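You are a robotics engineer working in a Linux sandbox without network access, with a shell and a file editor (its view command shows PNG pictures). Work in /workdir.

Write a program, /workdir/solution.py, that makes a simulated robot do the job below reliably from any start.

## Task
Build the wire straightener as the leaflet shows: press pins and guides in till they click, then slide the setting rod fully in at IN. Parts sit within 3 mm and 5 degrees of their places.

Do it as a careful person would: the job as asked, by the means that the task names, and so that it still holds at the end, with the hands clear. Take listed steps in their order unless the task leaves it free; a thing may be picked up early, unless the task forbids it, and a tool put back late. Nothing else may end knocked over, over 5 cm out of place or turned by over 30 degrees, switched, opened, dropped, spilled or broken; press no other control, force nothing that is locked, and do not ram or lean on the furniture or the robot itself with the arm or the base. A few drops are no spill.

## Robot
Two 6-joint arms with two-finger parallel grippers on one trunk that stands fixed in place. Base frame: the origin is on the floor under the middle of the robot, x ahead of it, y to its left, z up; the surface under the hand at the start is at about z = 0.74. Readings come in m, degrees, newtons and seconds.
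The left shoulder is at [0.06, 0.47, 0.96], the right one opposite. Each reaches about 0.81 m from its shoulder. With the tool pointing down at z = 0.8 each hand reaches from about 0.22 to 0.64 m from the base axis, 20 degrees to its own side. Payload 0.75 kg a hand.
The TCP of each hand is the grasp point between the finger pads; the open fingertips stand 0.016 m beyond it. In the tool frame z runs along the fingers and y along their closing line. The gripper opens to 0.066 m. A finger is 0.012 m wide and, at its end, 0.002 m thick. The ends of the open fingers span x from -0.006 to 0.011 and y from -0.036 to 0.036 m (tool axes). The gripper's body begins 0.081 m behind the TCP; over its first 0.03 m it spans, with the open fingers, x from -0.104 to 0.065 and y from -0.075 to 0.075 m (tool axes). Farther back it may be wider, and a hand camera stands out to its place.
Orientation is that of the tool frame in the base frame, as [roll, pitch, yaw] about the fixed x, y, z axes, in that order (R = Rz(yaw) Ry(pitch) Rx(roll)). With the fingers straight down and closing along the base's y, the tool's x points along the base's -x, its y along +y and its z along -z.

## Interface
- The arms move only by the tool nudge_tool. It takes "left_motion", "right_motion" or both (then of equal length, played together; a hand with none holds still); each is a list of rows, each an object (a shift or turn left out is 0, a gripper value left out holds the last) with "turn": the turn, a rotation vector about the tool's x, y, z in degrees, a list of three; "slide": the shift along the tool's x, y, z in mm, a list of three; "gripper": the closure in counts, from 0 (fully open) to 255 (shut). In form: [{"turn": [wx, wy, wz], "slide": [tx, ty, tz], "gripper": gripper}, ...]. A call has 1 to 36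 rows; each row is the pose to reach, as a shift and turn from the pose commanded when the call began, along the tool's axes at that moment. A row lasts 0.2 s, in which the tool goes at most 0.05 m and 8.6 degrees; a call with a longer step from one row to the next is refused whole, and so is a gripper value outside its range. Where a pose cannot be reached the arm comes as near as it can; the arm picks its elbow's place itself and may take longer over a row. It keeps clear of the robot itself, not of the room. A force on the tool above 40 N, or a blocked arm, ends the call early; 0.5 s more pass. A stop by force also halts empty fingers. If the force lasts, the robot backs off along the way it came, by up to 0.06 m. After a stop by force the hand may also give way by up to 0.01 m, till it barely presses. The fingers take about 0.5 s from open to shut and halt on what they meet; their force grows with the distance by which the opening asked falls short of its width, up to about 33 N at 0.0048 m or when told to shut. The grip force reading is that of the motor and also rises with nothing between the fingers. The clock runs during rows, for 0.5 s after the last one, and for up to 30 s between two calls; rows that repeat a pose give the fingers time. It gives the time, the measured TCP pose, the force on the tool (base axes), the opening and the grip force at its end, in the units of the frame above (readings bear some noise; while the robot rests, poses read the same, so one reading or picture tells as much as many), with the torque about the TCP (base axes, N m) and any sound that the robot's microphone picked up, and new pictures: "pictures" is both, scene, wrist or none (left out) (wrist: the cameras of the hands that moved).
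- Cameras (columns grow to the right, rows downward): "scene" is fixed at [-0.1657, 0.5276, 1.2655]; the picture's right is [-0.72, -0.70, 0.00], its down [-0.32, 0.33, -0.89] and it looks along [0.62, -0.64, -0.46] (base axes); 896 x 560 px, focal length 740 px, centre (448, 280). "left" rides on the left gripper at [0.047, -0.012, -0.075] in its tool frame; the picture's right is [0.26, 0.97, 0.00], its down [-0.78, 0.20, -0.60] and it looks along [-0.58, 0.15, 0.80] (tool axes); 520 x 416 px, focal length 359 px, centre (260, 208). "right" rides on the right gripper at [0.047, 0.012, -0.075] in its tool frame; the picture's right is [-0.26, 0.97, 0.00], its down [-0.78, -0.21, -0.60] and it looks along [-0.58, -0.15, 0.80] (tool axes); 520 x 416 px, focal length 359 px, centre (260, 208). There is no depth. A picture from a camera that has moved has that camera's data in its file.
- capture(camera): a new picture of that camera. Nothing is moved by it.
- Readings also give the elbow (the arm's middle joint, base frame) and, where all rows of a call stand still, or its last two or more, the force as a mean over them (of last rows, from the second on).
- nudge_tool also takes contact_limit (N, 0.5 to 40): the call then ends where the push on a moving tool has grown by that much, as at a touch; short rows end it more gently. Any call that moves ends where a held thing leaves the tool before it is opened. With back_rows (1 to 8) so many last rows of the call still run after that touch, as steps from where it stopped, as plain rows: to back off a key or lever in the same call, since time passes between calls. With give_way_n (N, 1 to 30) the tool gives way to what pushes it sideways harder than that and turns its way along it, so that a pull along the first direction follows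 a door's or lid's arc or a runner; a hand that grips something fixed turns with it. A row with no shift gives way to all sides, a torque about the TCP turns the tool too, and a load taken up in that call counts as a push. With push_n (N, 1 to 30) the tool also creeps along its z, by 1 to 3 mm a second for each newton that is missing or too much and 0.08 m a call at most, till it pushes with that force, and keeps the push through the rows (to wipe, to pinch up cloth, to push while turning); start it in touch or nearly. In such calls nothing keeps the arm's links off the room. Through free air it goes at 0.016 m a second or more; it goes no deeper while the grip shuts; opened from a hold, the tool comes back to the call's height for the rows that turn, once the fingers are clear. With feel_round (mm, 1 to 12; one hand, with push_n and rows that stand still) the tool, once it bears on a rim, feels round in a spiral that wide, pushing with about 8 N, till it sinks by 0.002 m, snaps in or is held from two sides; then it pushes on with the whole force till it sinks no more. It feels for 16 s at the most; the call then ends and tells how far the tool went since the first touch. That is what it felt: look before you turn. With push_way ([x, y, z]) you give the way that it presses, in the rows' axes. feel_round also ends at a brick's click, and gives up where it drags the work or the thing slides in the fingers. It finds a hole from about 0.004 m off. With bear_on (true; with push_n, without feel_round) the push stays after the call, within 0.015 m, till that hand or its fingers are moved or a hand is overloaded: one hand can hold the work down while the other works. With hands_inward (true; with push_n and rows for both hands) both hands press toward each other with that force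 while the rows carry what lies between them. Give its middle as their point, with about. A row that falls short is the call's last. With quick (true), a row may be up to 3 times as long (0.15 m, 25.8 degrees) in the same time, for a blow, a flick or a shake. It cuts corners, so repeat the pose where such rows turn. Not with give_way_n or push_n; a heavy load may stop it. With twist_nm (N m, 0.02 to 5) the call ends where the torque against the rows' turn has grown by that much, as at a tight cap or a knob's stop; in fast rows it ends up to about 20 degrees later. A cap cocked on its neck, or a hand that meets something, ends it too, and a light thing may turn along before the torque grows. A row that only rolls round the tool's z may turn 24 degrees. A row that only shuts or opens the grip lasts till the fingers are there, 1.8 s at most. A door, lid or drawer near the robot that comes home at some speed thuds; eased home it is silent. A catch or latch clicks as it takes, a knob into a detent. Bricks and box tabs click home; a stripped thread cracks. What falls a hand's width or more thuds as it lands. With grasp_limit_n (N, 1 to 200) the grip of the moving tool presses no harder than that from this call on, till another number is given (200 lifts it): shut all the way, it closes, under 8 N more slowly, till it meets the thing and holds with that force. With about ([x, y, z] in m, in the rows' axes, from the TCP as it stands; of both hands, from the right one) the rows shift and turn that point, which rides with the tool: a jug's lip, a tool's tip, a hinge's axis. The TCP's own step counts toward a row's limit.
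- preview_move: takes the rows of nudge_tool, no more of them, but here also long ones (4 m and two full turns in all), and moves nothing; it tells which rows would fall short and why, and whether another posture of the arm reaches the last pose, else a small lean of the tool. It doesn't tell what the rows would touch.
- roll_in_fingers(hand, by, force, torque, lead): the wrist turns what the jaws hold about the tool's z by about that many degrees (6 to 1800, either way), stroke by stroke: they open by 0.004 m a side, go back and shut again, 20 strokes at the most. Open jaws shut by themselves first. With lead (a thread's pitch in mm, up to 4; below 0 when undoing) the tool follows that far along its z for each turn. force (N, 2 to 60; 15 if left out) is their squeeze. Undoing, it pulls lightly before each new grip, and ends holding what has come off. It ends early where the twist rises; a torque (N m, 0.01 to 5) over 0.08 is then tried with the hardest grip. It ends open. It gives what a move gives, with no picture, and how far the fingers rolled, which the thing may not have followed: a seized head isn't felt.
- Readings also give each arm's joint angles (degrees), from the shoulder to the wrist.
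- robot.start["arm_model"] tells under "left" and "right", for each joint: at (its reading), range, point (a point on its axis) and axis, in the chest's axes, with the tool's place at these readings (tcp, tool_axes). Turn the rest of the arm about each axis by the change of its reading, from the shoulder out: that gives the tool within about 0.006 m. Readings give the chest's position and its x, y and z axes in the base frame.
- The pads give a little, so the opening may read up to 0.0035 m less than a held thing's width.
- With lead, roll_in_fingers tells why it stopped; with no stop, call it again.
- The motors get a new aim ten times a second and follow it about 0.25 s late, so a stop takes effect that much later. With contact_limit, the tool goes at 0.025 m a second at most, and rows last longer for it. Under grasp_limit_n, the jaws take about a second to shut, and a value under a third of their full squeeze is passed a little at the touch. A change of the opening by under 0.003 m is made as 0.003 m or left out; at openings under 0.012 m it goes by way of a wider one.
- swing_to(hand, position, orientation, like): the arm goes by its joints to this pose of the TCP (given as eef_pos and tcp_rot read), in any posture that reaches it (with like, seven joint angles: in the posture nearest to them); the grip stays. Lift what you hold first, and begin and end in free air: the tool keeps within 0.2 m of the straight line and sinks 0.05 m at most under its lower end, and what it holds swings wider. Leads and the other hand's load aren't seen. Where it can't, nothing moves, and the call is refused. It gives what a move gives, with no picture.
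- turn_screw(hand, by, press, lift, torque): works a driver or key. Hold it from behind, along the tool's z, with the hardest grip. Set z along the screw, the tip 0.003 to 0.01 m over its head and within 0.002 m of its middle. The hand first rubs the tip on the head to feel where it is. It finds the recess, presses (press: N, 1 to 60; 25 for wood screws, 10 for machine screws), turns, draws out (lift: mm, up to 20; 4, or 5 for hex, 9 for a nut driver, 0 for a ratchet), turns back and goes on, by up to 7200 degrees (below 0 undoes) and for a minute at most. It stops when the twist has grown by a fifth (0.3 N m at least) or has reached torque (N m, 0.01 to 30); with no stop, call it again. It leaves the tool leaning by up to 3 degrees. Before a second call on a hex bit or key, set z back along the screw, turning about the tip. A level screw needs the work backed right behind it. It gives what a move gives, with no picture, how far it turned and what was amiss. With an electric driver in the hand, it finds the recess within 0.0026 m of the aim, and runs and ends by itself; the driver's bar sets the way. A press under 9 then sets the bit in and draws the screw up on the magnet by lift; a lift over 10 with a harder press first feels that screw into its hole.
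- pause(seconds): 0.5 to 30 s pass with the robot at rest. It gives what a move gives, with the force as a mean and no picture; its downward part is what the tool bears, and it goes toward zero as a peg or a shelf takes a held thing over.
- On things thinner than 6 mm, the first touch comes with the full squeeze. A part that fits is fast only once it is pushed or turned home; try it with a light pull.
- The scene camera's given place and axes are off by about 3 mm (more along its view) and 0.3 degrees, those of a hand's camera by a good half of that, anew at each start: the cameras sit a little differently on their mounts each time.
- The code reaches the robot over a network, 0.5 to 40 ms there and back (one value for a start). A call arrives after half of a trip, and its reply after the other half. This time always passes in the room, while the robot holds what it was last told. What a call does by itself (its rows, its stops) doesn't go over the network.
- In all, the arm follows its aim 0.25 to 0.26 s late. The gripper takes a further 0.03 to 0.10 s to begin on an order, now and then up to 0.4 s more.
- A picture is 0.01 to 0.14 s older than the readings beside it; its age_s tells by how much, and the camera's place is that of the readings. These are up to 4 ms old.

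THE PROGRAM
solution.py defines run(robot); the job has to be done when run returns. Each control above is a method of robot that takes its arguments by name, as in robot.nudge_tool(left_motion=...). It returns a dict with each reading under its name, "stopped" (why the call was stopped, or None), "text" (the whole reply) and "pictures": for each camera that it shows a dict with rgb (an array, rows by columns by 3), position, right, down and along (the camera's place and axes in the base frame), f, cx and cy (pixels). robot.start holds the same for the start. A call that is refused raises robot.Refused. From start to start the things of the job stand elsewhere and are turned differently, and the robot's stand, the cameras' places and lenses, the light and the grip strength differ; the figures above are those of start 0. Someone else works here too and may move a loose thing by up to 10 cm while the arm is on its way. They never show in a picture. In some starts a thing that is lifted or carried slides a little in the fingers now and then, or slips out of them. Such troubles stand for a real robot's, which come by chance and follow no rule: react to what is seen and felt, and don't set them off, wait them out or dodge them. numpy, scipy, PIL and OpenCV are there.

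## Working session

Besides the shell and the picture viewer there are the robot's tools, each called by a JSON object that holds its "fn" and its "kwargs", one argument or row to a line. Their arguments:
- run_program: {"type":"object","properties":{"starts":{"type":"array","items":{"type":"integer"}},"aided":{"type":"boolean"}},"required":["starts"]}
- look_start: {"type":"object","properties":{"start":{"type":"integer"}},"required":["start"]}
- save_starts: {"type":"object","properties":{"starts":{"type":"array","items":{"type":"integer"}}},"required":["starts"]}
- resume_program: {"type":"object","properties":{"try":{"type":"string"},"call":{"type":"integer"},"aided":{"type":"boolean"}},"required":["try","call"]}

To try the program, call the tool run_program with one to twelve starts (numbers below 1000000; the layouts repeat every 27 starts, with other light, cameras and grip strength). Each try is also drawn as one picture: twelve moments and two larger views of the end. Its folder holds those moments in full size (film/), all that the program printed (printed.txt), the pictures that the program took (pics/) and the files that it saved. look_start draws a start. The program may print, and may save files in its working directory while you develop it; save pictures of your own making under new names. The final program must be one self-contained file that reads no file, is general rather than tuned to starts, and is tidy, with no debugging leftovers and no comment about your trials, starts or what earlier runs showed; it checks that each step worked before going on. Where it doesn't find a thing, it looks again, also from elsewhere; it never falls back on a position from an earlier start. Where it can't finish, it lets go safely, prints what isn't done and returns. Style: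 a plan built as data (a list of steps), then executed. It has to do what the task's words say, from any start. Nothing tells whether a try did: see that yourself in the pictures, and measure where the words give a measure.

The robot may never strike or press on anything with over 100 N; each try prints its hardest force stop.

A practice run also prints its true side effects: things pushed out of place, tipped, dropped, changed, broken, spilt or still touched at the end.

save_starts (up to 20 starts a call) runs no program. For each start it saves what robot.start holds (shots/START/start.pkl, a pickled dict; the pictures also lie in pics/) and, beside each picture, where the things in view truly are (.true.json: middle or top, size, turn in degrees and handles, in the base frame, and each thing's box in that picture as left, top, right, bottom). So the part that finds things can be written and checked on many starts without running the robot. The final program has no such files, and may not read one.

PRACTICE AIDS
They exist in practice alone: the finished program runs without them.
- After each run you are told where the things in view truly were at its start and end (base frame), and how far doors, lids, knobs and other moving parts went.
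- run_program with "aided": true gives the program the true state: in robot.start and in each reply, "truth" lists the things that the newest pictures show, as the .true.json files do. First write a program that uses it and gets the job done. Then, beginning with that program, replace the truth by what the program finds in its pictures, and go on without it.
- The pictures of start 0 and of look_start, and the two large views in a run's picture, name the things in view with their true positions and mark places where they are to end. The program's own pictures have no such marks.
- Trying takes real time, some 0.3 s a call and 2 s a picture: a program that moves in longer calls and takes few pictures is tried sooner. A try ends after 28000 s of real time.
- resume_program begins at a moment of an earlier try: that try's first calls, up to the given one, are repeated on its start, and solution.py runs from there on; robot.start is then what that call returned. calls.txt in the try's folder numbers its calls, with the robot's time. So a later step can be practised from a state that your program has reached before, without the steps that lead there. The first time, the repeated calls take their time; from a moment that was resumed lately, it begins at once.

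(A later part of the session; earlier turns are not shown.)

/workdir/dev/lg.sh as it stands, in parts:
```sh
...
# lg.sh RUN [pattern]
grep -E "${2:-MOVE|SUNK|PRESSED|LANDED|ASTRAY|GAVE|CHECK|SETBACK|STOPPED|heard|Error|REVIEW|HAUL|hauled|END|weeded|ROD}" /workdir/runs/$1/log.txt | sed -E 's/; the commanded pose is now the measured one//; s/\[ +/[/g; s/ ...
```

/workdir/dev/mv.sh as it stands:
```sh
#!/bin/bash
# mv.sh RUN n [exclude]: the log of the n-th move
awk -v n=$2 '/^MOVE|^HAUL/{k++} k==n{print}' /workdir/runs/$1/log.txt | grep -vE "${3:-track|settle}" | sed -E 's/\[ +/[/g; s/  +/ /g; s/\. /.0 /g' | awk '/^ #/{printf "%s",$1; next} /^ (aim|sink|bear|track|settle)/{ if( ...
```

{"fn": "run_program", "kwargs": {
  "starts": [108,109,111,113,116,118,125,128,110,115]
}}

```text
start 108: the program ran to its end; ended at 2771 s after 1539 calls; force stops 0; side effects: none; picture: runs/023_start108/film.png
truly, at the start (base frame, m): orange straightener bed middle [0.548, -0.02, 0.751], turned -1.0 degrees; long bronze bush middle [0.346, -0.147, 0.75], turned 4.0 degrees; white grooved roller middle [0.316, 0.092, 0.747], turned -154.0 degrees; long bronze bush middle [0.566, 0.197, 0.766], turned -163.0 degrees; white grooved roller middle [0.384, 0.281, 0.747], turned -119.0 degrees; long bronze bush middle [0.54, 0.111, 0.75], turned -98.0 degrees; white grooved roller middle [0.378, 0.198, 0.763], turned 83.0 degrees; long bronze bush middle [0.359, 0.097, 0.748], turned -2.0 degrees; white grooved roller middle [0.584, 0.088, 0.747], turned 86.0 degrees; long bronze bush middle [0.573, -0.092, 0.75], turned 128.0 degrees; white grooved roller middle [0.518, 0.213, 0.763], turned -71.0 degrees; red-handled setting rod middle [0.404, -0.005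, 0.77], turned -177.0 degrees; steel axle pin middle [0.335, -0.104, 0.749], turned -87.0 degrees; steel axle pin middle [0.308, -0.212, 0.749], turned -178.0 degrees; steel axle pin middle [0.45, -0.164, 0.764], turned 50.0 degrees; steel axle pin middle [0.418, -0.311, 0.749], turned 28.0 degrees
truly, at the end (base frame, m): orange straightener bed middle [0.522, -0.007, 0.751], turned -45.0 degrees; white grooved roller middle [0.527, -0.036, 0.769], turned 143.0 degrees; white grooved roller middle [0.534, 0.005, 0.769], turned 57.0 degrees; white grooved roller middle [0.569, -0.03, 0.769], turned 166.0 degrees; white grooved roller middle [0.499, 0.041, 0.769], turned 41.0 degrees; white grooved roller middle [0.492, -0.002, 0.769], turned -9.0 degrees; red-handled setting rod middle [0.404, -0.005, 0.77], turned -177.0 degrees; steel axle pin middle [0.534, 0.005, 0.768], turned 84.0 degrees; steel axle pin middle [0.499, 0.041, 0.774], turned 153.0 degrees; steel axle pin middle [0.492, -0.002, 0.769], turned 74.0 degrees; brass wire guide middle [0.578, -0.063, 0.765], turned -45.0 degrees; brass wire guide middle [0.465, 0.049, 0.765], turned 135.0 degrees; red timer cam middle [0.368, -0.388, 0.762], turned -101.0 degrees; flanged bronze bush middle [0.37, -0.453, 0.754], turned -84.0 degrees; yellow timer cam middle [0.429, -0.451, 0.763], turned -72.0 degrees; white top bearing middle [0.43, -0.387, 0.756], turned 34.0 degrees
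Not done: slide the setting rod fully in at IN.
Not done: make sure that the rod has lifted no pin or guide.

start 109: the program ran to its end; ended at 3278 s after 1678 calls; force stops 0; side effects: none; picture: runs/023_start109/film.png
truly, at the start (base frame, m): orange straightener bed middle [0.543, -0.054, 0.751], turned -172.0 degrees; long bronze bush middle [0.451, 0.035, 0.75], turned -160.0 degrees; white grooved roller middle [0.639, 0.105, 0.763], turned -115.0 degrees; long bronze bush middle [0.64, 0.047, 0.75], turned 39.0 degrees; white grooved roller middle [0.544, 0.079, 0.763], turned -101.0 degrees; long bronze bush middle [0.694, 0.186, 0.75], turned -155.0 degrees; white grooved roller middle [0.335, -0.017, 0.747], turned -115.0 degrees; long bronze bush middle [0.441, 0.172, 0.766], turned -2.0 degrees; white grooved roller middle [0.537, 0.233, 0.747], turned 99.0 degrees; long bronze bush middle [0.61, 0.186, 0.766], turned 142.0 degrees; white grooved roller middle [0.308, 0.171, 0.747], turned 12.0 degrees; red-handled setting rod middle [0.396, -0.05, 0.77], turned -180.0 degrees; steel axle pin middle [0.309, -0.208, 0.749], turned -78.0 degrees; steel axle pin middle [0.409, -0.327, 0.749], turned 175.0 degrees; steel axle pin middle [0.444, -0.212, 0.764], turned 53.0 degrees; steel axle pin middle [0.591, -0.34, 0.749], turned 58.0 degrees
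truly, at the end (base frame, m): orange straightener bed middle [0.533, -0.027, 0.751], turned -149.0 degrees; white grooved roller middle [0.499, -0.067, 0.769], turned -133.0 degrees; white grooved roller middle [0.503, -0.025, 0.769], turned -114.0 degrees; white grooved roller middle [0.585, -0.017, 0.769], turned -11.0 degrees; white grooved roller middle [0.542, -0.042, 0.769], turned 92.0 degrees; red-handled setting rod middle [0.396, -0.05, 0.77], turned -180.0 degrees; steel axle pin middle [0.546, 0.0, 0.768], turned -121.0 degrees; steel axle pin middle [0.499, -0.067, 0.768], turned -152.0 degrees; steel axle pin middle [0.585, -0.017, 0.769], turned 70.0 degrees; steel axle pin middle [0.503, -0.025, 0.768], turned -57.0 degrees; steel axle pin middle [0.542, -0.042, 0.768], turned -95.0 degrees; brass wire guide middle [0.461, -0.07, 0.768], turned -149.0 degrees; red timer cam middle [0.368, -0.438, 0.762], turned -101.0 degrees; white top bearing middle [0.43, -0.437, 0.756], turned 34.0 degrees; flanged bronze bush middle [0.37, -0.503, 0.754], turned -84.0 degrees; yellow timer cam middle [0.429, -0.501, 0.763], turned -72.0 degrees
Not done: press the two wire guides in till they click (1 left).
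Not done: make sure that all pins and guides have clicked.
Not done: slide the setting rod fully in at IN.
Not done: make sure that the rod has lifted no pin or guide.

start 111: the program ran to its end; ended at 1395 s after 935 calls; force stops 0; side effects: none; picture: runs/023_start111/film.png
truly, at the start (base frame, m): orange straightener bed middle [0.54, 0.045, 0.751], turned -90.0 degrees; long bronze bush middle [0.462, -0.013, 0.75], turned -38.0 degrees; white grooved roller middle [0.622, 0.093, 0.747], turned 93.0 degrees; long bronze bush middle [0.657, 0.153, 0.75], turned 47.0 degrees; white grooved roller middle [0.531, 0.331, 0.747], turned 130.0 degrees; long bronze bush middle [0.34, 0.06, 0.75], turned -126.0 degrees; white grooved roller middle [0.366, 0.199, 0.763], turned 172.0 degrees; long bronze bush middle [0.393, 0.319, 0.75], turned -38.0 degrees; white grooved roller middle [0.561, 0.174, 0.763], turned 35.0 degrees; long bronze bush middle [0.655, 0.229, 0.75], turned -137.0 degrees; white grooved roller middle [0.467, 0.258, 0.763], turned -122.0 degrees; red-handled setting rod middle [0.408, 0.04, 0.77], turned -180.0 degrees; steel axle pin middle [0.335, -0.088, 0.749], turned -81.0 degrees; steel axle pin middle [0.337, -0.256, 0.749], turned 166.0 degrees; steel axle pin middle [0.444, -0.112, 0.764], turned 53.0 degrees; steel axle pin middle [0.413, -0.246, 0.749], turned 121.0 degrees
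truly, at the end (base frame, m): orange straightener bed middle [0.541, 0.044, 0.751], turned -91.0 degrees; white grooved roller middle [0.523, 0.069, 0.769], turned 5.0 degrees; white grooved roller middle [0.558, 0.044, 0.769], turned -110.0 degrees; white grooved roller middle [0.559, 0.094, 0.769], turned -20.0 degrees; white grooved roller middle [0.522, 0.02, 0.769], turned 55.0 degrees; white grooved roller middle [0.557, -0.006, 0.769], turned 4.0 degrees; red-handled setting rod middle [0.541, 0.055, 0.769], turned -1.0 degrees; steel axle pin middle [0.523, 0.02, 0.768], turned 127.0 degrees; steel axle pin middle [0.558, 0.044, 0.769], turned -152.0 degrees; steel axle pin middle [0.559, 0.094, 0.768], turned 81.0 degrees; steel axle pin middle [0.524, 0.07, 0.768], turned -139.0 degrees; steel axle pin middle [0.557, -0.006, 0.768], turned -41.0 degrees; brass wire guide middle [0.539, -0.035, 0.765], turned -91.0 degrees; brass wire guide middle [0.542, 0.123, 0.765], turned 89.0 degrees; flanged bronze bush middle [0.37, -0.403, 0.754], turned -84.0 degrees; yellow timer cam middle [0.429, -0.401, 0.763], turned -72.0 degrees
The wire straightener is built.

start 113: the program ran to its end; ended at 1572 s after 996 calls; force stops 0; side effects: none; picture: runs/023_start113/film.png
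truly, at the start (base frame, m): orange straightener bed middle [0.58, -0.117, 0.751], turned -102.0 degrees; long bronze bush middle [0.298, 0.062, 0.75], turned -152.0 degrees; white grooved roller middle [0.349, 0.0, 0.747], turned -70.0 degrees; long bronze bush middle [0.454, -0.087, 0.75], turned -155.0 degrees; white grooved roller middle [0.468, -0.198, 0.747], turned -104.0 degrees; long bronze bush middle [0.535, 0.011, 0.75], turned 92.0 degrees; white grooved roller middle [0.458, 0.115, 0.763], turned -21.0 degrees; long bronze bush middle [0.391, 0.106, 0.766], turned 156.0 degrees; white grooved roller middle [0.309, 0.122, 0.747], turned -11.0 degrees; long bronze bush middle [0.528, 0.091, 0.766], turned 170.0 degrees; white grooved roller middle [0.63, 0.162, 0.755], turned 16.0 degrees; red-handled setting rod middle [0.394, -0.107, 0.77], turned 180.0 degrees; steel axle pin middle [0.338, -0.269, 0.749], turned 77.0 degrees; steel axle pin middle [0.43, -0.413, 0.749], turned -5.0 degrees; steel axle pin middle [0.444, -0.262, 0.764], turned 53.0 degrees; steel axle pin middle [0.444, -0.328, 0.764], turned -75.0 degrees
truly, at the end (base frame, m): orange straightener bed middle [0.548, -0.115, 0.751], turned -105.0 degrees; long bronze bush middle [0.565, -0.119, 0.768], turned 161.0 degrees; white grooved roller middle [0.552, -0.168, 0.769], turned -66.0 degrees; white grooved roller middle [0.565, -0.119, 0.769], turned 68.0 degrees; white grooved roller middle [0.538, -0.086, 0.769], turned 152.0 degrees; long bronze bush middle [0.578, -0.071, 0.768], turned 132.0 degrees; white grooved roller middle [0.578, -0.071, 0.769], turned -57.0 degrees; white grooved roller middle [0.525, -0.135, 0.769], turned -56.0 degrees; red-handled setting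 rod middle [0.551, -0.104, 0.769], turned 165.0 degrees; steel axle pin middle [0.525, -0.135, 0.768], turned -168.0 degrees; steel axle pin middle [0.538, -0.086, 0.768], turned 152.0 degrees; steel axle pin middle [0.578, -0.071, 0.768], turned -116.0 degrees; steel axle pin middle [0.552, -0.168, 0.768], turned -59.0 degrees; steel axle pin middle [0.565, -0.12, 0.768], turned -114.0 degrees; brass wire guide middle [0.569, -0.039, 0.765], turned -105.0 degrees; brass wire guide middle [0.528, -0.191, 0.765], turned -105.0 degrees
The wire straightener is built.

start 116: the program ran to its end; ended at 1607 s after 1054 calls; force stops 0; side effects: none; picture: runs/023_start116/film.png
truly, at the start (base frame, m): orange straightener bed middle [0.522, 0.009, 0.751], turned 107.0 degrees; long bronze bush middle [0.653, 0.229, 0.75], turned -29.0 degrees; white grooved roller middle [0.474, 0.158, 0.763], turned -59.0 degrees; long bronze bush middle [0.438, 0.292, 0.75], turned 135.0 degrees; white grooved roller middle [0.386, 0.269, 0.757], turned 0.0 degrees; long bronze bush middle [0.51, -0.122, 0.75], turned -38.0 degrees; white grooved roller middle [0.552, 0.245, 0.763], turned -111.0 degrees; long bronze bush middle [0.417, -0.018, 0.75], turned 155.0 degrees; white grooved roller middle [0.278, 0.082, 0.747], turned 70.0 degrees; long bronze bush middle [0.609, 0.047, 0.75], turned -165.0 degrees; white grooved roller middle [0.404, 0.054, 0.747], turned 23.0 degrees; red-handled setting rod middle [0.344, -0.007, 0.77], turned -180.0 degrees; steel axle pin middle [0.272, -0.129, 0.749], turned -97.0 degrees; steel axle pin middle [0.307, -0.296, 0.749], turned -171.0 degrees; steel axle pin middle [0.387, -0.121, 0.749], turned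 -170.0 degrees; steel axle pin middle [0.385, -0.29, 0.749], turned 95.0 degrees
truly, at the end (base frame, m): orange straightener bed middle [0.504, 0.006, 0.751], turned 119.0 degrees; white grooved roller middle [0.464, 0.041, 0.769], turned 94.0 degrees; white grooved roller middle [0.532, -0.007, 0.769], turned 161.0 degrees; white grooved roller middle [0.489, -0.002, 0.769], turned 20.0 degrees; white grooved roller middle [0.508, 0.036, 0.769], turned -149.0 degrees; white grooved roller middle [0.513, -0.046, 0.769], turned 28.0 degrees; red-handled setting rod middle [0.51, -0.004, 0.769], turned -151.0 degrees; steel axle pin middle [0.531, -0.008, 0.768], turned -111.0 degrees; steel axle pin middle [0.507, 0.036, 0.768], turned -120.0 degrees; steel axle pin middle [0.465, 0.041, 0.768], turned -139.0 degrees; steel axle pin middle [0.513, -0.046, 0.769], turned -69.0 degrees; steel axle pin middle [0.489, -0.002, 0.768], turned -92.0 degrees; brass wire guide middle [0.542, -0.063, 0.765], turned 119.0 degrees; brass wire guide middle [0.466, 0.075, 0.765], turned 119.0 degrees; yellow timer cam middle [0.379, -0.451, 0.763], turned -72.0 degrees; white top bearing middle [0.38, -0.387, 0.756], turned 34.0 degrees
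The wire straightener is built.

start 118: the program ran to its end; ended at 2331 s after 1378 calls; force stops 0; side effects: none; picture: runs/023_start118/film.png
truly, at the start (base frame, m): orange straightener bed middle [0.587, 0.048, 0.751], turned -117.0 degrees; long bronze bush middle [0.472, 0.06, 0.75], turned -101.0 degrees; white grooved roller middle [0.343, 0.195, 0.763], turned 93.0 degrees; long bronze bush middle [0.555, 0.332, 0.75], turned -96.0 degrees; white grooved roller middle [0.319, 0.02, 0.747], turned 97.0 degrees; long bronze bush middle [0.506, 0.283, 0.766], turned 16.0 degrees; white grooved roller middle [0.635, 0.323, 0.747], turned -114.0 degrees; long bronze bush middle [0.574, 0.282, 0.766], turned 96.0 degrees; white grooved roller middle [0.312, 0.096, 0.747], turned 4.0 degrees; long bronze bush middle [0.617, 0.242, 0.766], turned -159.0 degrees; white grooved roller middle [0.473, 0.116, 0.747], turned -11.0 degrees; red-handled setting rod middle [0.391, 0.041, 0.77], turned -180.0 degrees; steel axle pin middle [0.329, -0.064, 0.749], turned 86.0 degrees; steel axle pin middle [0.408, -0.228, 0.764], turned -176.0 degrees; steel axle pin middle [0.464, -0.029, 0.749], turned -158.0 degrees; steel axle pin middle [0.469, -0.217, 0.764], turned -64.0 degrees
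truly, at the end (base frame, m): orange straightener bed middle [0.529, 0.071, 0.751], turned -107.0 degrees; white grooved roller middle [0.56, 0.113, 0.769], turned -98.0 degrees; white grooved roller middle [0.52, 0.099, 0.769], turned -128.0 degrees; white grooved roller middle [0.505, 0.052, 0.769], turned -52.0 degrees; white grooved roller middle [0.545, 0.066, 0.769], turned 169.0 degrees; white grooved roller middle [0.531, 0.018, 0.769], turned 94.0 degrees; red-handled setting rod middle [0.391, 0.041, 0.77], turned -180.0 degrees; steel axle pin middle [0.545, 0.066, 0.768], turned -116.0 degrees; steel axle pin middle [0.56, 0.113, 0.768], turned -55.0 degrees; steel axle pin middle [0.505, 0.052, 0.768], turned 136.0 degrees; steel axle pin middle [0.531, 0.018, 0.769], turned 86.0 degrees; steel axle pin middle [0.52, 0.099, 0.768], turned -138.0 degrees; brass wire guide middle [0.551, 0.134, 0.771], turned 110.0 degrees; brass wire guide middle [0.572, 0.2, 0.769], turned -180.0 degrees; flanged bronze bush middle [0.37, -0.403, 0.754], turned -84.0 degrees; yellow timer cam middle [0.429, -0.4, 0.763], turned -72.0 degrees
Not done: press the two wire guides in till they click (2 left).
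Not done: make sure that all pins and guides have clicked.
Not done: slide the setting rod fully in at IN.
Not done: make sure that the rod has lifted no pin or guide.

start 125: the program ran to its end; ended at 1770 s after 1096 calls; force stops 0; side effects: none; picture: runs/023_start125/film.png
truly, at the start (base frame, m): orange straightener bed middle [0.486, 0.145, 0.751], turned 86.0 degrees; long bronze bush middle [0.565, 0.234, 0.75], turned 57.0 degrees; white grooved roller middle [0.668, 0.394, 0.747], turned 89.0 degrees; long bronze bush middle [0.553, 0.424, 0.748], turned -179.0 degrees; white grooved roller middle [0.467, 0.283, 0.763], turned -143.0 degrees; long bronze bush middle [0.452, 0.432, 0.75], turned -87.0 degrees; white grooved roller middle [0.341, 0.425, 0.747], turned -47.0 degrees; long bronze bush middle [0.305, 0.234, 0.75], turned -7.0 degrees; white grooved roller middle [0.642, 0.161, 0.747], turned -67.0 degrees; long bronze bush middle [0.56, 0.333, 0.766], turned 66.0 degrees; white grooved roller middle [0.607, 0.35, 0.763], turned 99.0 degrees; red-handled setting rod middle [0.37, 0.143, 0.77], turned -179.0 degrees; steel axle pin middle [0.322, -0.004, 0.749], turned 143.0 degrees; steel axle pin middle [0.363, -0.165, 0.749], turned -34.0 degrees; steel axle pin middle [0.444, -0.012, 0.764], turned 53.0 degrees; steel axle pin middle [0.436, -0.157, 0.749], turned -59.0 degrees
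truly, at the end (base frame, m): orange straightener bed middle [0.476, 0.154, 0.751], turned 72.0 degrees; white grooved roller middle [0.46, 0.159, 0.769], turned 74.0 degrees; white grooved roller middle [0.501, 0.172, 0.769], turned -55.0 degrees; white grooved roller middle [0.476, 0.207, 0.769], turned 111.0 degrees; white grooved roller middle [0.444, 0.112, 0.769], turned -10.0 degrees; white grooved roller middle [0.485, 0.125, 0.769], turned 0.0 degrees; red-handled setting rod middle [0.47, -0.047, 0.761], turned -84.0 degrees; steel axle pin middle [0.444, 0.112, 0.769], turned -98.0 degrees; steel axle pin middle [0.476, 0.207, 0.768], turned -12.0 degrees; steel axle pin middle [0.501, 0.172, 0.769], turned 55.0 degrees; steel axle pin middle [0.46, 0.159, 0.768], turned -149.0 degrees; steel axle pin middle [0.485, 0.125, 0.768], turned -118.0 degrees; brass wire guide middle [0.501, 0.229, 0.765], turned 71.0 degrees; brass wire guide middle [0.451, 0.079, 0.765], turned -108.0 degrees; aluminium bearing bridge middle [0.395, -0.455, 0.764], turned -90.0 degrees; grey kit board middle [0.395, -0.455, 0.75], turned -90.0 degrees
GAVE UP (dev limit)

start 128: the program ran to its end; ended at 1410 s after 918 calls; force stops 0; side effects: none; picture: runs/023_start128/film.png
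truly, at the start (base frame, m): orange straightener bed middle [0.54, -0.155, 0.751], turned -90.0 degrees; long bronze bush middle [0.53, -0.039, 0.75], turned 74.0 degrees; white grooved roller middle [0.5, 0.127, 0.747], turned 3.0 degrees; long bronze bush middle [0.652, -0.087, 0.75], turned -130.0 degrees; white grooved roller middle [0.414, 0.129, 0.747], turned -131.0 degrees; long bronze bush middle [0.382, -0.027, 0.766], turned 3.0 degrees; white grooved roller middle [0.381, 0.069, 0.763], turned -79.0 degrees; long bronze bush middle [0.369, 0.008, 0.766], turned -34.0 degrees; white grooved roller middle [0.523, 0.053, 0.763], turned 117.0 degrees; long bronze bush middle [0.454, 0.013, 0.766], turned 164.0 degrees; white grooved roller middle [0.604, 0.097, 0.763], turned 7.0 degrees; red-handled setting rod middle [0.387, -0.157, 0.77], turned -174.0 degrees; steel axle pin middle [0.329, -0.225, 0.749], turned -88.0 degrees; steel axle pin middle [0.395, -0.448, 0.749], turned -119.0 degrees; steel axle pin middle [0.444, -0.312, 0.764], turned 53.0 degrees; steel axle pin middle [0.586, -0.445, 0.749], turned 79.0 degrees
truly, at the end (base frame, m): orange straightener bed middle [0.54, -0.155, 0.751], turned -90.0 degrees; white grooved roller middle [0.522, -0.13, 0.769], turned -38.0 degrees; white grooved roller middle [0.558, -0.205, 0.769], turned 115.0 degrees; white grooved roller middle [0.557, -0.105, 0.769], turned -98.0 degrees; white grooved roller middle [0.558, -0.155, 0.769], turned 143.0 degrees; white grooved roller middle [0.522, -0.18, 0.769], turned -91.0 degrees; red-handled setting rod middle [0.54, -0.144, 0.769], turned 180.0 degrees; steel axle pin middle [0.557, -0.155, 0.769], turned -171.0 degrees; steel axle pin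 middle [0.523, -0.18, 0.768], turned 123.0 degrees; steel axle pin middle [0.557, -0.105, 0.768], turned 62.0 degrees; steel axle pin middle [0.557, -0.205, 0.769], turned 129.0 degrees; steel axle pin middle [0.523, -0.13, 0.768], turned 140.0 degrees; brass wire guide middle [0.54, -0.076, 0.765], turned -90.0 degrees; brass wire guide middle [0.54, -0.234, 0.765], turned -90.0 degrees; red timer cam middle [0.368, -0.538, 0.762], turned -101.0 degrees; white top bearing middle [0.43, -0.537, 0.756], turned 34.0 degrees
The wire straightener is built.

start 110: the program ran to its end; ended at 1819 s after 1122 calls; force stops 0; side effects: none; picture: runs/023_start110/film.png
truly, at the start (base frame, m): orange straightener bed middle [0.49, -0.055, 0.751], turned -90.0 degrees; long bronze bush middle [0.281, 0.032, 0.75], turned -20.0 degrees; white grooved roller middle [0.569, 0.22, 0.747], turned -98.0 degrees; long bronze bush middle [0.281, 0.235, 0.75], turned -69.0 degrees; white grooved roller middle [0.337, 0.166, 0.763], turned 159.0 degrees; long bronze bush middle [0.608, 0.048, 0.75], turned -91.0 degrees; white grooved roller middle [0.482, 0.162, 0.763], turned -165.0 degrees; long bronze bush middle [0.338, 0.232, 0.75], turned 32.0 degrees; white grooved roller middle [0.273, 0.183, 0.755], turned 68.0 degrees; long bronze bush middle [0.403, -0.129, 0.75], turned -2.0 degrees; white grooved roller middle [0.565, 0.029, 0.747], turned -91.0 degrees; red-handled setting rod middle [0.351, -0.052, 0.77], turned 178.0 degrees; steel axle pin middle [0.283, -0.154, 0.749], turned 64.0 degrees; steel axle pin middle [0.317, -0.344, 0.749], turned 98.0 degrees; steel axle pin middle [0.394, -0.212, 0.764], turned 53.0 degrees; steel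 axle pin middle [0.382, -0.353, 0.749], turned -43.0 degrees
truly, at the end (base frame, m): orange straightener bed middle [0.49, -0.055, 0.751], turned -91.0 degrees; white grooved roller middle [0.473, -0.03, 0.769], turned -70.0 degrees; white grooved roller middle [0.508, -0.056, 0.769], turned -24.0 degrees; white grooved roller middle [0.508, -0.106, 0.769], turned -81.0 degrees; long bronze bush middle [0.473, -0.03, 0.768], turned 160.0 degrees; white grooved roller middle [0.509, -0.006, 0.769], turned -164.0 degrees; white grooved roller middle [0.473, -0.081, 0.769], turned -99.0 degrees; red-handled setting rod middle [0.491, -0.044, 0.769], turned 179.0 degrees; steel axle pin middle [0.473, -0.03, 0.768], turned -48.0 degrees; steel axle pin middle [0.508, -0.006, 0.768], turned 179.0 degrees; steel axle pin middle [0.507, -0.106, 0.769], turned 67.0 degrees; steel axle pin middle [0.508, -0.056, 0.768], turned -141.0 degrees; steel axle pin middle [0.473, -0.08, 0.769], turned -64.0 degrees; brass wire guide middle [0.491, 0.024, 0.765], turned 89.0 degrees; brass wire guide middle [0.49, -0.134, 0.765], turned 89.0 degrees; white top bearing middle [0.38, -0.437, 0.756], turned 34.0 degrees
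The wire straightener is built.

start 115: the program ran to its end; ended at 1734 s after 1078 calls; force stops 0; side effects: none; picture: runs/023_start115/film.png
truly, at the start (base frame, m): orange straightener bed middle [0.552, 0.145, 0.751], turned -89.0 degrees; long bronze bush middle [0.482, 0.223, 0.75], turned 76.0 degrees; white grooved roller middle [0.617, 0.448, 0.747], turned 69.0 degrees; long bronze bush middle [0.319, 0.211, 0.75], turned 47.0 degrees; white grooved roller middle [0.642, 0.167, 0.747], turned 131.0 degrees; long bronze bush middle [0.492, 0.298, 0.766], turned -10.0 degrees; white grooved roller middle [0.298, 0.422, 0.757], turned -133.0 degrees; long bronze bush middle [0.697, 0.404, 0.75], turned -107.0 degrees; white grooved roller middle [0.45, 0.063, 0.747], turned 98.0 degrees; long bronze bush middle [0.592, 0.272, 0.748], turned 8.0 degrees; white grooved roller middle [0.627, 0.389, 0.757], turned -88.0 degrees; red-handled setting rod middle [0.382, 0.163, 0.77], turned 174.0 degrees; steel axle pin middle [0.323, 0.023, 0.749], turned 18.0 degrees; steel axle pin middle [0.384, -0.137, 0.749], turned 0.0 degrees; steel axle pin middle [0.444, -0.012, 0.764], turned 53.0 degrees; steel axle pin middle [0.568, -0.15, 0.749], turned 173.0 degrees
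truly, at the end (base frame, m): orange straightener bed middle [0.552, 0.145, 0.751], turned -89.0 degrees; white grooved roller middle [0.569, 0.145, 0.769], turned 166.0 degrees; white grooved roller middle [0.535, 0.119, 0.769], turned 145.0 degrees; white grooved roller middle [0.57, 0.095, 0.769], turned -107.0 degrees; white grooved roller middle [0.568, 0.195, 0.769], turned 119.0 degrees; white grooved roller middle [0.534, 0.169, 0.769], turned 170.0 degrees; red-handled setting rod middle [0.551, 0.156, 0.769], turned -179.0 degrees; steel axle pin middle [0.568, 0.195, 0.768], turned 79.0 degrees; steel axle pin middle [0.535, 0.12, 0.768], turned 142.0 degrees; steel axle pin middle [0.57, 0.095, 0.768], turned 69.0 degrees; steel axle pin middle [0.534, 0.169, 0.768], turned 150.0 degrees; steel axle pin middle [0.569, 0.145, 0.768], turned -106.0 degrees; brass wire guide middle [0.55, 0.224, 0.765], turned 91.0 degrees; brass wire guide middle [0.553, 0.066, 0.765], turned -89.0 degrees; aluminium bearing bridge middle [0.395, -0.455, 0.764], turned -90.0 degrees; grey kit board middle [0.395, -0.455, 0.75], turned -90.0 degrees
The wire straightener is built.
```

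```bash
cd /workdir; cp -r src old/v22; for s in 108 109; do echo "=== $s"; grep -E "^MOVE|^HAUL|hauled|SETBACK|heard: (pop|thud)" runs/023_start$s/log.txt | sed -E 's/\[ +/[/g; s/  +/ /g' | awk '/^MOVE|^HAUL/{k++; printf "\n%d %s",k,$0; next}{printf " |%s",$0}' | tail -n +17 | cut -c1-230; echo; done
```

```text
=== 108
16 MOVE pin right [415.5 -313.5 748.9] final worth 12.1 tilt 27 t 1032
17 HAUL left [544.6 -22. 762. ] -1.27 -> [520.2 -0.6 762. ] -56.89 | hauled [536.7 0.9 762. ] -15.90
18 HAUL left [536.7 0.9 762. ] -15.90 -> [532.3 6.3 762. ] -73.87 | hauled [542.5 0.4 762. ] -18.14
19 HAUL right [542.5 0.4 762. ] -18.14 -> [532.5 6.3 762. ] -73.69 | hauled [526.8 -30.3 762. ] -40.31
20 MOVE guide right [541.2 -246.1 762.3] [412.3 -238.6 765. ] worth 13.7 tilt 47 t 1296
21 MOVE guide right [409.8 -239.7 765.2] final worth 12.8 tilt 34 t 1330
22 MOVE guide right [590.2 -217.2 762.2] [342.3 -88.6 746. ] worth 13.9 tilt 1 t 1408
23 MOVE guide left [342.5 -89. 746.3] final worth 9.5 tilt 54 t 1441
24 HAUL left [526.8 -30.3 762. ] -40.39 -> [512.3 6.4 762. ] -75.00 |SETBACK Setback stopped in row 2 (left hand): the held thing left the tool; the commanded pose is now the measured one
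25 HAUL left [525. -26.4 762. ] -40.63 -> [512.3 6.4 762. ] -75.00 | hauled [519.6 -14. 762. ] -42.85
26 HAUL left [519.6 -14. 762. ] -42.85 -> [512.3 6.4 762. ] -75.00 | hauled [519.1 -8.8 762. ] -44.68
27 HAUL left [519.1 -8.8 762. ] -44.68 -> [512.3 6.4 762. ] -75.00 | hauled [519.1 -8.7 762. ] -44.61
28 HAUL left [519.1 -8.7 762. ] -44.61 -> [512.3 6.4 762. ] -75.00 | hauled [519.1 -8.8 762. ] -44.72
29 HAUL left [519.1 -8.8 762. ] -44.72 -> [512.3 6.4 762. ] -75.00 | hauled [519.2 -8.6 762. ] -44.73
30 HAUL left [519.2 -8.6 762. ] -44.73 -> [512.3 6.4 762. ] -75.00 | hauled [519.1 -8.7 762. ] -44.67
31 HAUL left [519.1 -8.7 762. ] -44.67 -> [512.3 6.4 762. ] -75.00 | hauled [519.2 -8.7 762. ] -44.70
32 HAUL left [519.2 -8.7 762. ] -44.70 -> [512.3 6.4 762. ] -75.00 | hauled [518.9 -8.6 762. ] -44.64
33 HAUL left [518.9 -8.6 762. ] -44.64 -> [512.3 6.4 762. ] -75.00 | hauled [519.3 -8.8 762. ] -44.73
34 HAUL left [519.3 -8.8 762. ] -44.73 -> [512.3 6.4 762. ] -75.00 | hauled [518.9 -8.7 762. ] -44.71
35 HAUL left [518.9 -8.7 762. ] -44.71 -> [512.3 6.4 762. ] -75.00 | hauled [519.3 -8.6 762. ] -44.66
36 HAUL left [519.3 -8.6 762. ] -44.66 -> [512.3 6.4 762. ] -75.00 | hauled [519.2 -8.7 762. ] -44.73
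37 HAUL left [519.2 -8.7 762. ] -44.73 -> [512.3 6.4 762. ] -75.00 | hauled [519.2 -8.6 762. ] -44.73
38 HAUL left [519.2 -8.6 762. ] -44.73 -> [512.3 6.4 762. ] -75.00 | hauled [519.3 -8.5 762. ] -44.76
39 HAUL left [519.3 -8.5 762. ] -44.76 -> [512.3 6.4 762. ] -75.00 | hauled [519.2 -8.5 762. ] -44.75
40 HAUL left [519.2 -8.5 762. ] -44.75 -> [512.3 6.4 762. ] -75.00 | hauled [519. -8.6 762. ] -44.73
41 HAUL left [519. -8.6 762. ] -44.73 -> [512.3 6.4 762. ] -75.00 | hauled [519.2 -8.5 762. ] -44.75
42 HAUL left [519.2 -8.5 762. ] -44.75 -> [512.3 6.4 762. ] -75.00 | hauled [519.2 -8.6 762. ] -44.77
43 HAUL left [519.2 -8.6 762. ] -44.77 -> [512.3 6.4 762. ] -75.00 | hauled [519.1 -8.6 762. ] -44.77
44 HAUL left [519.1 -8.6 762. ] -44.77 -> [512.3 6.4 762. ] -75.00 | hauled [519.1 -8.4 762. ] -44.76
45 HAUL left [519.1 -8.4 762. ] -44.76 -> [512.3 6.4 762. ] -75.00 | hauled [519.2 -8.5 762. ] -44.81
46 HAUL left [519.2 -8.5 762. ] -44.81 -> [512.3 6.4 762. ] -75.00 | hauled [519. -8.6 762. ] -44.77

=== 109
16 MOVE pin right [408.3 -330.9 748.9] final worth 10.3 tilt 27 t 929 |SETBACK Setback the pin has slid in the fingers |SETBACK Missing [413.1 -289.5 764.9]
17 MOVE pin right [412.4 -282.9 764.9] final worth 16.8 tilt 34 t 985
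18 HAUL right [543.5 -57.4 762. ] -171.90 -> [533.4 -48.6 762. ] -128.71 | hauled [548.3 -48.8 762. ] -165.49
19 HAUL right [548.3 -48.8 762. ] -165.49 -> [533.4 -45.1 762. ] -121.45 | hauled [548.7 -47.2 762. ] -164.46
20 HAUL right [548.7 -47.2 762. ] -164.46 -> [533.1 -44.6 762. ] -120.12 | hauled [548.9 -46.2 762. ] -163.87
21 HAUL right [548.9 -46.2 762. ] -163.87 -> [532.9 -44.4 762. ] -119.28 | hauled [549.9 -44.9 762. ] -162.89
22 HAUL right [549.9 -44.9 762. ] -162.89 -> [533. -44. 762.] -118.44 | hauled [549.2 -43.9 762. ] -162.11
23 HAUL right [549.2 -43.9 762. ] -162.11 -> [532.3 -43.8 762. ] -117.04 | hauled [549.1 -44.6 762. ] -161.49
24 HAUL right [549.1 -44.6 762. ] -161.49 -> [532.4 -43.9 762. ] -117.02 | hauled [549. -43.2 762. ] -161.93
25 HAUL right [549. -43.2 762. ] -161.93 -> [532.1 -43.6 762. ] -116.49 | hauled [548.7 -41.6 762. ] -160.96
26 HAUL right [548.7 -41.6 762. ] -160.96 -> [531.5 -43.4 762. ] -114.89 | hauled [547.7 -41.3 762. ] -160.62
27 HAUL right [547.7 -41.3 762. ] -160.62 -> [531. -43.4 762. ] -113.90 | hauled [545.6 -39.7 762. ] -159.45
28 HAUL right [545.6 -39.7 762. ] -159.45 -> [529.8 -43.3 762. ] -111.00 | hauled [542.7 -38.2 762. ] -158.61
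29 HAUL right [542.7 -38.2 762. ] -158.61 -> [528.5 -43.5 762. ] -107.56 | hauled [538.8 -37.8 762. ] -157.86
30 HAUL right [538.8 -37.8 762. ] -157.86 -> [527.8 -43.8 762. ] -105.00 | hauled [535.9 -35.1 762. ] -155.42
31 MOVE guide right [506. -281.5 769.6] [342.8 -148.8 753.4] worth 17.1 tilt 1 t 1817
32 MOVE guide left [342.7 -147.5 753.5] final worth 12.1 tilt 50 t 1855
33 MOVE guide right [613.5 -188.3 753.9] final worth 16.1 tilt 33 t 1946 |SETBACK Missing [464.8 -67.2 764. ]
34 HAUL right [536.4 -35.3 762. ] -155.77 -> [527.8 -43.8 762. ] -105.00 | hauled [533.4 -34.3 762. ] -155.04
35 HAUL right [533.4 -34.3 762. ] -155.04 -> [527.8 -43.8 762. ] -105.00 | hauled [536.4 -33.7 762. ] -154.02
36 HAUL right [536.4 -33.7 762. ] -154.02 -> [527.8 -43.8 762. ] -105.00 | hauled [533.9 -33.9 762. ] -152.54
37 HAUL right [533.9 -33.9 762. ] -152.54 -> [527.8 -43.8 762. ] -105.00 | hauled [536. -32.8 762. ] -152.53
38 HAUL right [536. -32.8 762. ] -152.53 -> [527.8 -43.8 762. ] -105.00 | hauled [536.2 -32.5 762. ] -152.45
39 HAUL right [536.2 -32.5 762. ] -152.45 -> [527.8 -43.8 762. ] -105.00 | hauled [535.9 -32.7 762. ] -152.56
40 HAUL right [535.9 -32.7 762. ] -152.56 -> [527.8 -43.8 762. ] -105.00 | hauled [536.1 -32.6 762. ] -152.37
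41 HAUL right [536.1 -32.6 762. ] -152.37 -> [527.8 -43.8 762. ] -105.00 | hauled [536.4 -33. 762. ] -152.46
42 HAUL right [536.4 -33. 762. ] -152.46 -> [527.8 -43.8 762. ] -105.00 | hauled [536.3 -32.8 762. ] -152.41
43 HAUL right [536.3 -32.8 762. ] -152.41 -> [527.8 -43.8 762. ] -105.00 | hauled [536.3 -32.9 762. ] -152.31
44 HAUL right [536.3 -32.9 762. ] -152.31 -> [527.8 -43.8 762. ] -105.00 | hauled [536.3 -33. 762. ] -152.32
45 HAUL right [536.3 -33. 762. ] -152.32 -> [527.8 -43.8 762. ] -105.00 | hauled [536.3 -32.9 762. ] -152.28
46 HAUL right [536.3 -32.9 762. ] -152.28 -> [527.8 -43.8 762. ] -105.00 | hauled [536.4 -32.9 762. ] -152.31
47 HAUL right [536.4 -32.9 762. ] -152.31 -> [527.8 -43.8 762. ] -105.00 | hauled [536. -32.9 762. ] -152.38
48 HAUL right [536. -32.9 762. ] -152.38 -> [527.8 -43.8 762. ] -105.00 | hauled [536.4 -32.9 762. ] -152.37
49 HAUL right [536.4 -32.9 762. ] -152.37 -> [527.8 -43.8 762. ] -105.00 | hauled [536.4 -32.9 762. ] -152.31
50 HAUL right [536.4 -32.9 762. ] -152.31 -> [527.8 -43.8 762. ] -105.00 | hauled [536.5 -33. 762. ] -152.24
51 HAUL right [536.5 -33. 762. ] -152.24 -> [527.8 -43.8 762. ] -105.00 | hauled [530.9 -33. 762. ] -150.56
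52 HAUL right [530.9 -33. 762. ] -150.56 -> [527.8 -43.8 762. ] -105.00 | hauled [532.2 -31.6 762. ] -150.19
53 HAUL right [532.2 -31.6 762. ] -150.19 -> [527.8 -43.8 762. ] -105.00 | hauled [534.1 -31.5 762. ] -149.71
54 HAUL right [534.1 -31.5 762. ] -149.71 -> [527.8 -43.8 762. ] -105.00 | hauled [534.5 -31.3 762. ] -149.59
55 HAUL right [534.5 -31.3 762. ] -149.59 -> [527.8 -43.8 762. ] -105.00 | hauled [533.7 -30.4 762. ] -149.37
```

```bash
cd /workdir; for s in 118 125; do echo "=== $s"; grep -E "^MOVE|^HAUL|hauled|SETBACK|heard: (pop|thud)" runs/023_start$s/log.txt | sed -E 's/\[ +/[/g; s/  +/ /g' | awk '/^MOVE|^HAUL/{k++; printf "\n%d %s",k,$0; next}{printf " |%s",$0}' | tail -n +16 | cut -c1-260; echo; done
```

```text
=== 118
15 MOVE pin left [485. 61.9 749. ] final worth 16.4 tilt 39 t 900
16 MOVE pin right [468. -219.1 763.9] final worth 17.1 tilt 41 t 994
17 MOVE pin right [463. -31.5 748.9] [470.8 -64.1 748.8] worth 20.4 tilt 15 t 1074
18 MOVE pin left [472. -66.1 749.5] final worth 17.3 tilt 42 t 1110
19 MOVE guide right [528.9 -206.9 769.6] [470.8 -64.1 749. ] worth 13.8 tilt 47 t 1192
20 MOVE guide left [469.8 -66.1 749.1] final worth 11.2 tilt 50 t 1230 |SETBACK Missing [622.6 115.4 765.1]
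21 HAUL left [586.9 44.8 762. ] -117.03 -> [543.9 52. 762. ] -109.20 | hauled [564.1 61.2 762. ] -98.74
22 MOVE guide left [624.8 114. 761.2] final worth 9.3 tilt 34 t 1369 |SETBACK Missing [624.8 114. 761.2]
23 MOVE guide right [632.7 -159.8 746.1] [470.8 -64.1 746. ] worth 10.3 tilt 30 t 1482
24 MOVE guide left [470. -63.3 746.6] final worth 11.5 tilt 38 t 1521 |SETBACK Setback the guide does not go in
25 HAUL left [563.9 61.1 762. ] -98.60 -> [520.8 55.9 762. ] -105.00 | hauled [539.4 63.8 762. ] -114.75
26 HAUL left [539.4 63.8 762. ] -114.75 -> [520.8 55.9 762. ] -105.00 | hauled [530.5 70.5 762. ] -107.37
27 HAUL left [530.5 70.5 762. ] -107.37 -> [520.8 55.9 762. ] -105.00 | hauled [530.5 70.5 762. ] -107.22
28 MOVE guide left [607.7 206.6 762.4] [490.8 245.9 769.4] worth 16.6 tilt 29 t 1816
29 MOVE guide left [490.8 249. 769.7] final worth 15.5 tilt 20 t 1856 |SETBACK Setback row 1 steps farther than a row can; nothing moved
30 HAUL left [531.6 65.9 762. ] -109.55 -> [520.8 55.9 762. ] -105.00 | hauled [529.1 67.6 762. ] -107.55
31 HAUL left [529.1 67.6 762. ] -107.55 -> [520.8 55.9 762. ] -105.00 | hauled [528.4 67.6 762. ] -107.10
32 HAUL left [528.4 67.6 762. ] -107.10 -> [520.8 55.9 762. ] -105.00 | hauled [528.2 67.8 762. ] -107.03
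33 HAUL left [528.2 67.8 762. ] -107.03 -> [520.8 55.9 762. ] -105.00 | hauled [528.2 67.9 762. ] -107.09
34 HAUL left [528.2 67.9 762. ] -107.09 -> [520.8 55.9 762. ] -105.00 | hauled [528.2 68. 762. ] -106.94
35 HAUL left [528.2 68. 762. ] -106.94 -> [520.8 55.9 762. ] -105.00 | hauled [528.4 68. 762. ] -106.90
36 HAUL left [528.4 68. 762. ] -106.90 -> [520.8 55.9 762. ] -105.00 | hauled [528.2 67.8 762. ] -106.96
37 HAUL left [528.2 67.8 762. ] -106.96 -> [520.8 55.9 762. ] -105.00 | hauled [528.3 68.2 762. ] -106.85
38 HAUL left [528.3 68.2 762. ] -106.85 -> [520.8 55.9 762. ] -105.00 | hauled [528.2 68. 762. ] -106.82

=== 125
15 MOVE pin right [323.1 1.4 748.9] final worth 11.9 tilt 43 t 941 |SETBACK Setback the fingers do not get to the pin
16 MOVE pin left [325.3 -0.5 748.9] [383. 319. 764.8] worth 21.0 tilt 4 t 1001 |SETBACK Setback stopped in row 9 (left hand): the held thing left the tool; the commanded pose is now the measured one |SETBACK Missing [423. 160.1 776.4]
17 MOVE pin left [335.4 81.1 760.1] [403. 319. 764.8] worth 17.9 tilt 60 t 1120
18 MOVE pin left [404.3 317. 765.3] final worth 18.0 tilt 62 t 1157
19 MOVE guide right [543.5 -50.7 762.1] [483. -71. 762.] worth 15.3 tilt 15 t 1263
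20 MOVE guide left [482.1 -73. 762.5] final worth 11.0 tilt 42 t 1297 |SETBACK Missing [482.1 -73. 762.5]
21 MOVE guide left [511.8 -24.9 762.1] final worth 10.4 tilt 40 t 1340
22 MOVE guide left [569.9 45.4 746.1] [413. -71. 762.] worth 12.8 tilt 35 t 1459
23 MOVE guide right [410.3 -69.2 762.2] final worth 12.0 tilt 49 t 1487
24 HAUL left [487.1 149. 762. ] 85.98 -> [483. 164. 762.] 70.00 | hauled [472.8 157.7 762. ] 74.60
25 MOVE rod left [368.9 236. 769.7] [383. -41. 762.5] worth 19.9 tilt 15 t 1609
26 HAUL left [472.8 157.7 762. ] 74.60 -> [483. 164. 762.] 70.00 | hauled [477.2 158. 762. ] 71.46 |SETBACK Setback no grip takes a rod to its seat |SETBACK Setback no grip takes a rod to its seat |SETBACK Setback no grip takes a rod to its seat |SETBACK Setba
```

```bash
cd /workdir; for a in "023_start108 17" "023_start108 18" "023_start108 24" "023_start108 28" "023_start109 18" "023_start109 20" "023_start109 40" "023_start118 33" "023_start125 24"; do echo "=== $a"; dev/mv.sh $a "bed|CHECK|search|sink|aim|settle" 700 | grep -A2 gripped; done
```

```text
=== 023_start108 17
 gripped 20.6 of 21.6 from 41.6 [-0.9 -0.4 0.9] 
 track [-3.8 -2.9 3.2] [-0.2 -0.3 0.3 -0.2 0.3 -0.0 ] [10.7, -12.7, -1.3] | [-2.3 -4.3 1.8] [-0.5 -0.2 0.1 -0.3 0.5 0.2] [-1.2, -1.6, -0.6] | [-7.4 -6.3 3.9] [-1.0 -0.3 0.1 -0.3 0.7 0.1] [-5.2, -2.2, -0.6] | [-10.6 -6.3 5.1] [-1.0 -0.2 -0.2 -0.5 0.8 -0.1] [-7.8, 0.5, -0.2] | [-15.2 -4.8 7.0 ] [-1.0 -0.4 0.2 -0.5 0.5 -0.2] [-10.7, -0.4, -0.2]
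 hauled [536.7 0.9 762.0 ] -15.90 
=== 023_start108 18
 gripped 20.6 of 21.6 from 41.6 [-0.9 -0.2 0.3] 
 track [0.5 -11.0 2.2] [-0.5 -0.2 0.0 -0.2 0.3 -0.3] [6.2, -9.1, 1.3] | [-0.3 -19.5 2.1] [-1.0 -0.3 0.0 -0.6 0.3 -0.3] [-0.9, -6.3, 0.0] | [-4.8 -28.8 3.4] [-1.0 -0.2 -0.2 -1.0 0.1 -0.4] [-16.1, 4.8, 0.7] | [-12.7 -36.1 5.8] [-1.0 -0.3 -0.3 -1.1 -0.6 -0.6] [-20.5, 7.0, 5.3] | [-22.0 -35.4 9.0 ] [-1.0 -0.1 -0.5 -1.2 -0.8 -0.8] [-28.5, 14.2, 4.8]
 hauled [542.5 0.4 762.0 ] -18.14 
=== 023_start108 24
 gripped 20.6 of 21.6 from 41.6 [1.3 0.4 0.2] 
 track [-3.7 -8.1 3.1] [-0.5 -0.2 0.1 -0.2 0.5 0.2] [13.0, -15.0, -6.7] | [-6.2 -14.3 3.8] [-1.0 -0.4 0.2 -0.5 0.8 0.2] [11.3, -16.9, -6.0] | [-9.0 -18.8 3.7] [-1.0 -0.4 0.2 -0.6 0.8 -0.1] [0.9, -9.9, -5.7]
 [STOPPED stopped in row 2 (left hand): the held thing left the tool; the commanded pose is now the measured one] 
=== 023_start108 28
 gripped 20.6 of 21.6 from 41.6 [0.5 0.4 0.8] 
 track [2.2 5.1 2.4] [-0.3 -0.1 -0.0 -0.2 0.2 0.1] [-7.0, 5.0, -3.8] | [6.0 9.7 3.2] [-0.9 -0.1 -0.2 -0.2 0.5 -0.2] [-7.2, 2.6, -3.8] | [10.0 13.4 4.1] [-1.0 -0.2 -0.1 -0.4 0.5 -0.2] [-10.1, 0.4, 0.6] | [14.5 16.4 5.2] [-1.0 -0.2 -0.3 -0.4 0.5 -0.4] [-11.0, 1.9, 1.1] | [19.4 18.5 6.3] [-1.0 -0.3 -0.3 -0.5 0.3 -0.5] [-14.9, 2.8, 0.1]
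 hauled [519.1 -8.8 762.0 ] -44.72 
=== 023_start109 18
 gripped 20.7 of 21.6 from 33.6 [0.8 0.6 0.4] 
 track [4.4 -9.2 -0.4] [0.4 0.1 -0.2 0.2 -0.4 -0.2] [-17.7, -16.0, 9.7] | [4.8 -16.6 -0.9] [1.0 0.0 -0.2 0.7 -0.8 -0.6] [-22.5, -19.9, 11.2] | [7.3 -22.6 -2.7] [1.0 -0.1 -0.3 0.8 -0.7 -0.4] [-18.0, -19.9, 8.7] | [11.6 -28.5 -6.5] [1.0 -0.2 -0.3 0.9 -0.5 -0.1] [-14.9, -18.5, 7.1] | [17.3 -32.9 -11.3] [1.0 -0.2 -0.5 1.0 -0.1 0.1] [-13.3, -17.7, 3.2]
 hauled [548.3 -48.8 762.0 ] -165.49 
=== 023_start109 20
 gripped 20.7 of 21.6 from 33.6 [1.0 -0.8 -0.1] 
 track [2.2 -8.8 1.1] [0.4 -0.0 -0.2 0.1 -0.0 -0.2] [0.5, -1.3, 4.2] | [5.0 -17.6 -1.2] [1.0 0.2 -0.5 0.2 -0.1 -0.2] [-14.1, -15.2, 5.8] | [8.4 -26.4 -3.6] [1.0 0.1 -0.5 0.5 -0.5 -0.2] [-17.0, -19.0, 8.3] | [12.6 -33.7 -6.6] [1.0 -0.0 -0.4 0.8 -0.4 -0.1] [-16.5, -20.8, 7.3] | [19.4 -40.2 -12.4] [1.0 -0.1 -0.5 1.3 -0.0 -0.2] [-12.4, -17.6, 3.7]
 hauled [548.9 -46.2 762.0 ] -163.87 
=== 023_start109 40
 gripped 20.7 of 21.6 from 37.6 [-0.4 0.2 0.3] 
 track [0.3 8.9 2.0 ] [-0.4 -0.3 0.3 -0.4 -0.1 0.1] [2.0, 2.7, -3.4] | [-1.5 17.5 2.2] [-1.0 -0.4 0.4 -0.7 -0.1 -0.3] [3.2, 8.5, -1.8] | [-4.4 25.0 2.4] [-1.0 -0.3 -0.1 -1.0 0.1 -0.2] [-13.9, -2.4, -2.2] | [-9.9 31.3 3.3] [-1.0 -0.3 -0.2 -1.0 -0.4 -0.6] [-20.1, -8.0, 2.0] | [-17.1 35.6 5.1] [-1.0 -0.2 -0.5 -1.2 -0.8 -1.0 ] [-28.1, -12.4, 6.6]
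 hauled [536.1 -32.6 762.0 ] -152.37 
=== 023_start118 33
 gripped 20.5 of 21.6 from 37.6 [-1.3 -1.1 0.4] 
 track [-1.2 -2.7 1.8] [0.1 -0.1 0.0 0.1 0.1 0.2] [11.3, -7.2, 0.4] | [-2.1 -5.3 1.5] [0.4 -0.2 -0.0 0.1 0.4 0.3] [13.3, -7.3, -0.4] | [-3.0 -7.9 1.6] [0.9 -0.4 -0.0 0.2 0.5 0.4] [15.7, -8.2, -2.1] | [-3.8 -10.5 1.3] [1.0 -0.6 0.2 0.2 0.5 0.5] [11.9, -3.5, -5.7] | [-4.6 -13.0 1.0 ] [1.0 -0.8 0.4 0.6 0.4 0.2] [16.5, -5.4, -5.9]
 hauled [528.2 67.9 762.0 ] -107.09 
=== 023_start125 24
 gripped 20.4 of 21.6 from 33.6 [0.3 -0.3 -1.5] 
 track [2.7 3.6 1.7] [-0.1 -0.2 0.2 0.0 0.6 -0.1] [13.6, -14.0, -8.1] | [-0.8 5.3 1.8] [-0.3 -0.5 0.4 -0.1 0.7 0.2] [11.3, -13.0, -6.5] | [-4.6 6.6 1.5] [-0.8 -0.5 0.3 -0.4 0.8 0.3] [14.3, -16.5, -8.5] | [-5.0 8.7 1.3] [-1.0 -0.4 0.0 -0.6 0.8 0.2] [8.3, -14.7, -5.5] | [-4.2 10.8 1.2] [-1.0 -0.5 0.1 -0.8 0.8 0.1] [10.6, -17.4, -8.7]
 hauled [472.8 157.7 762.0 ] 74.60 
```

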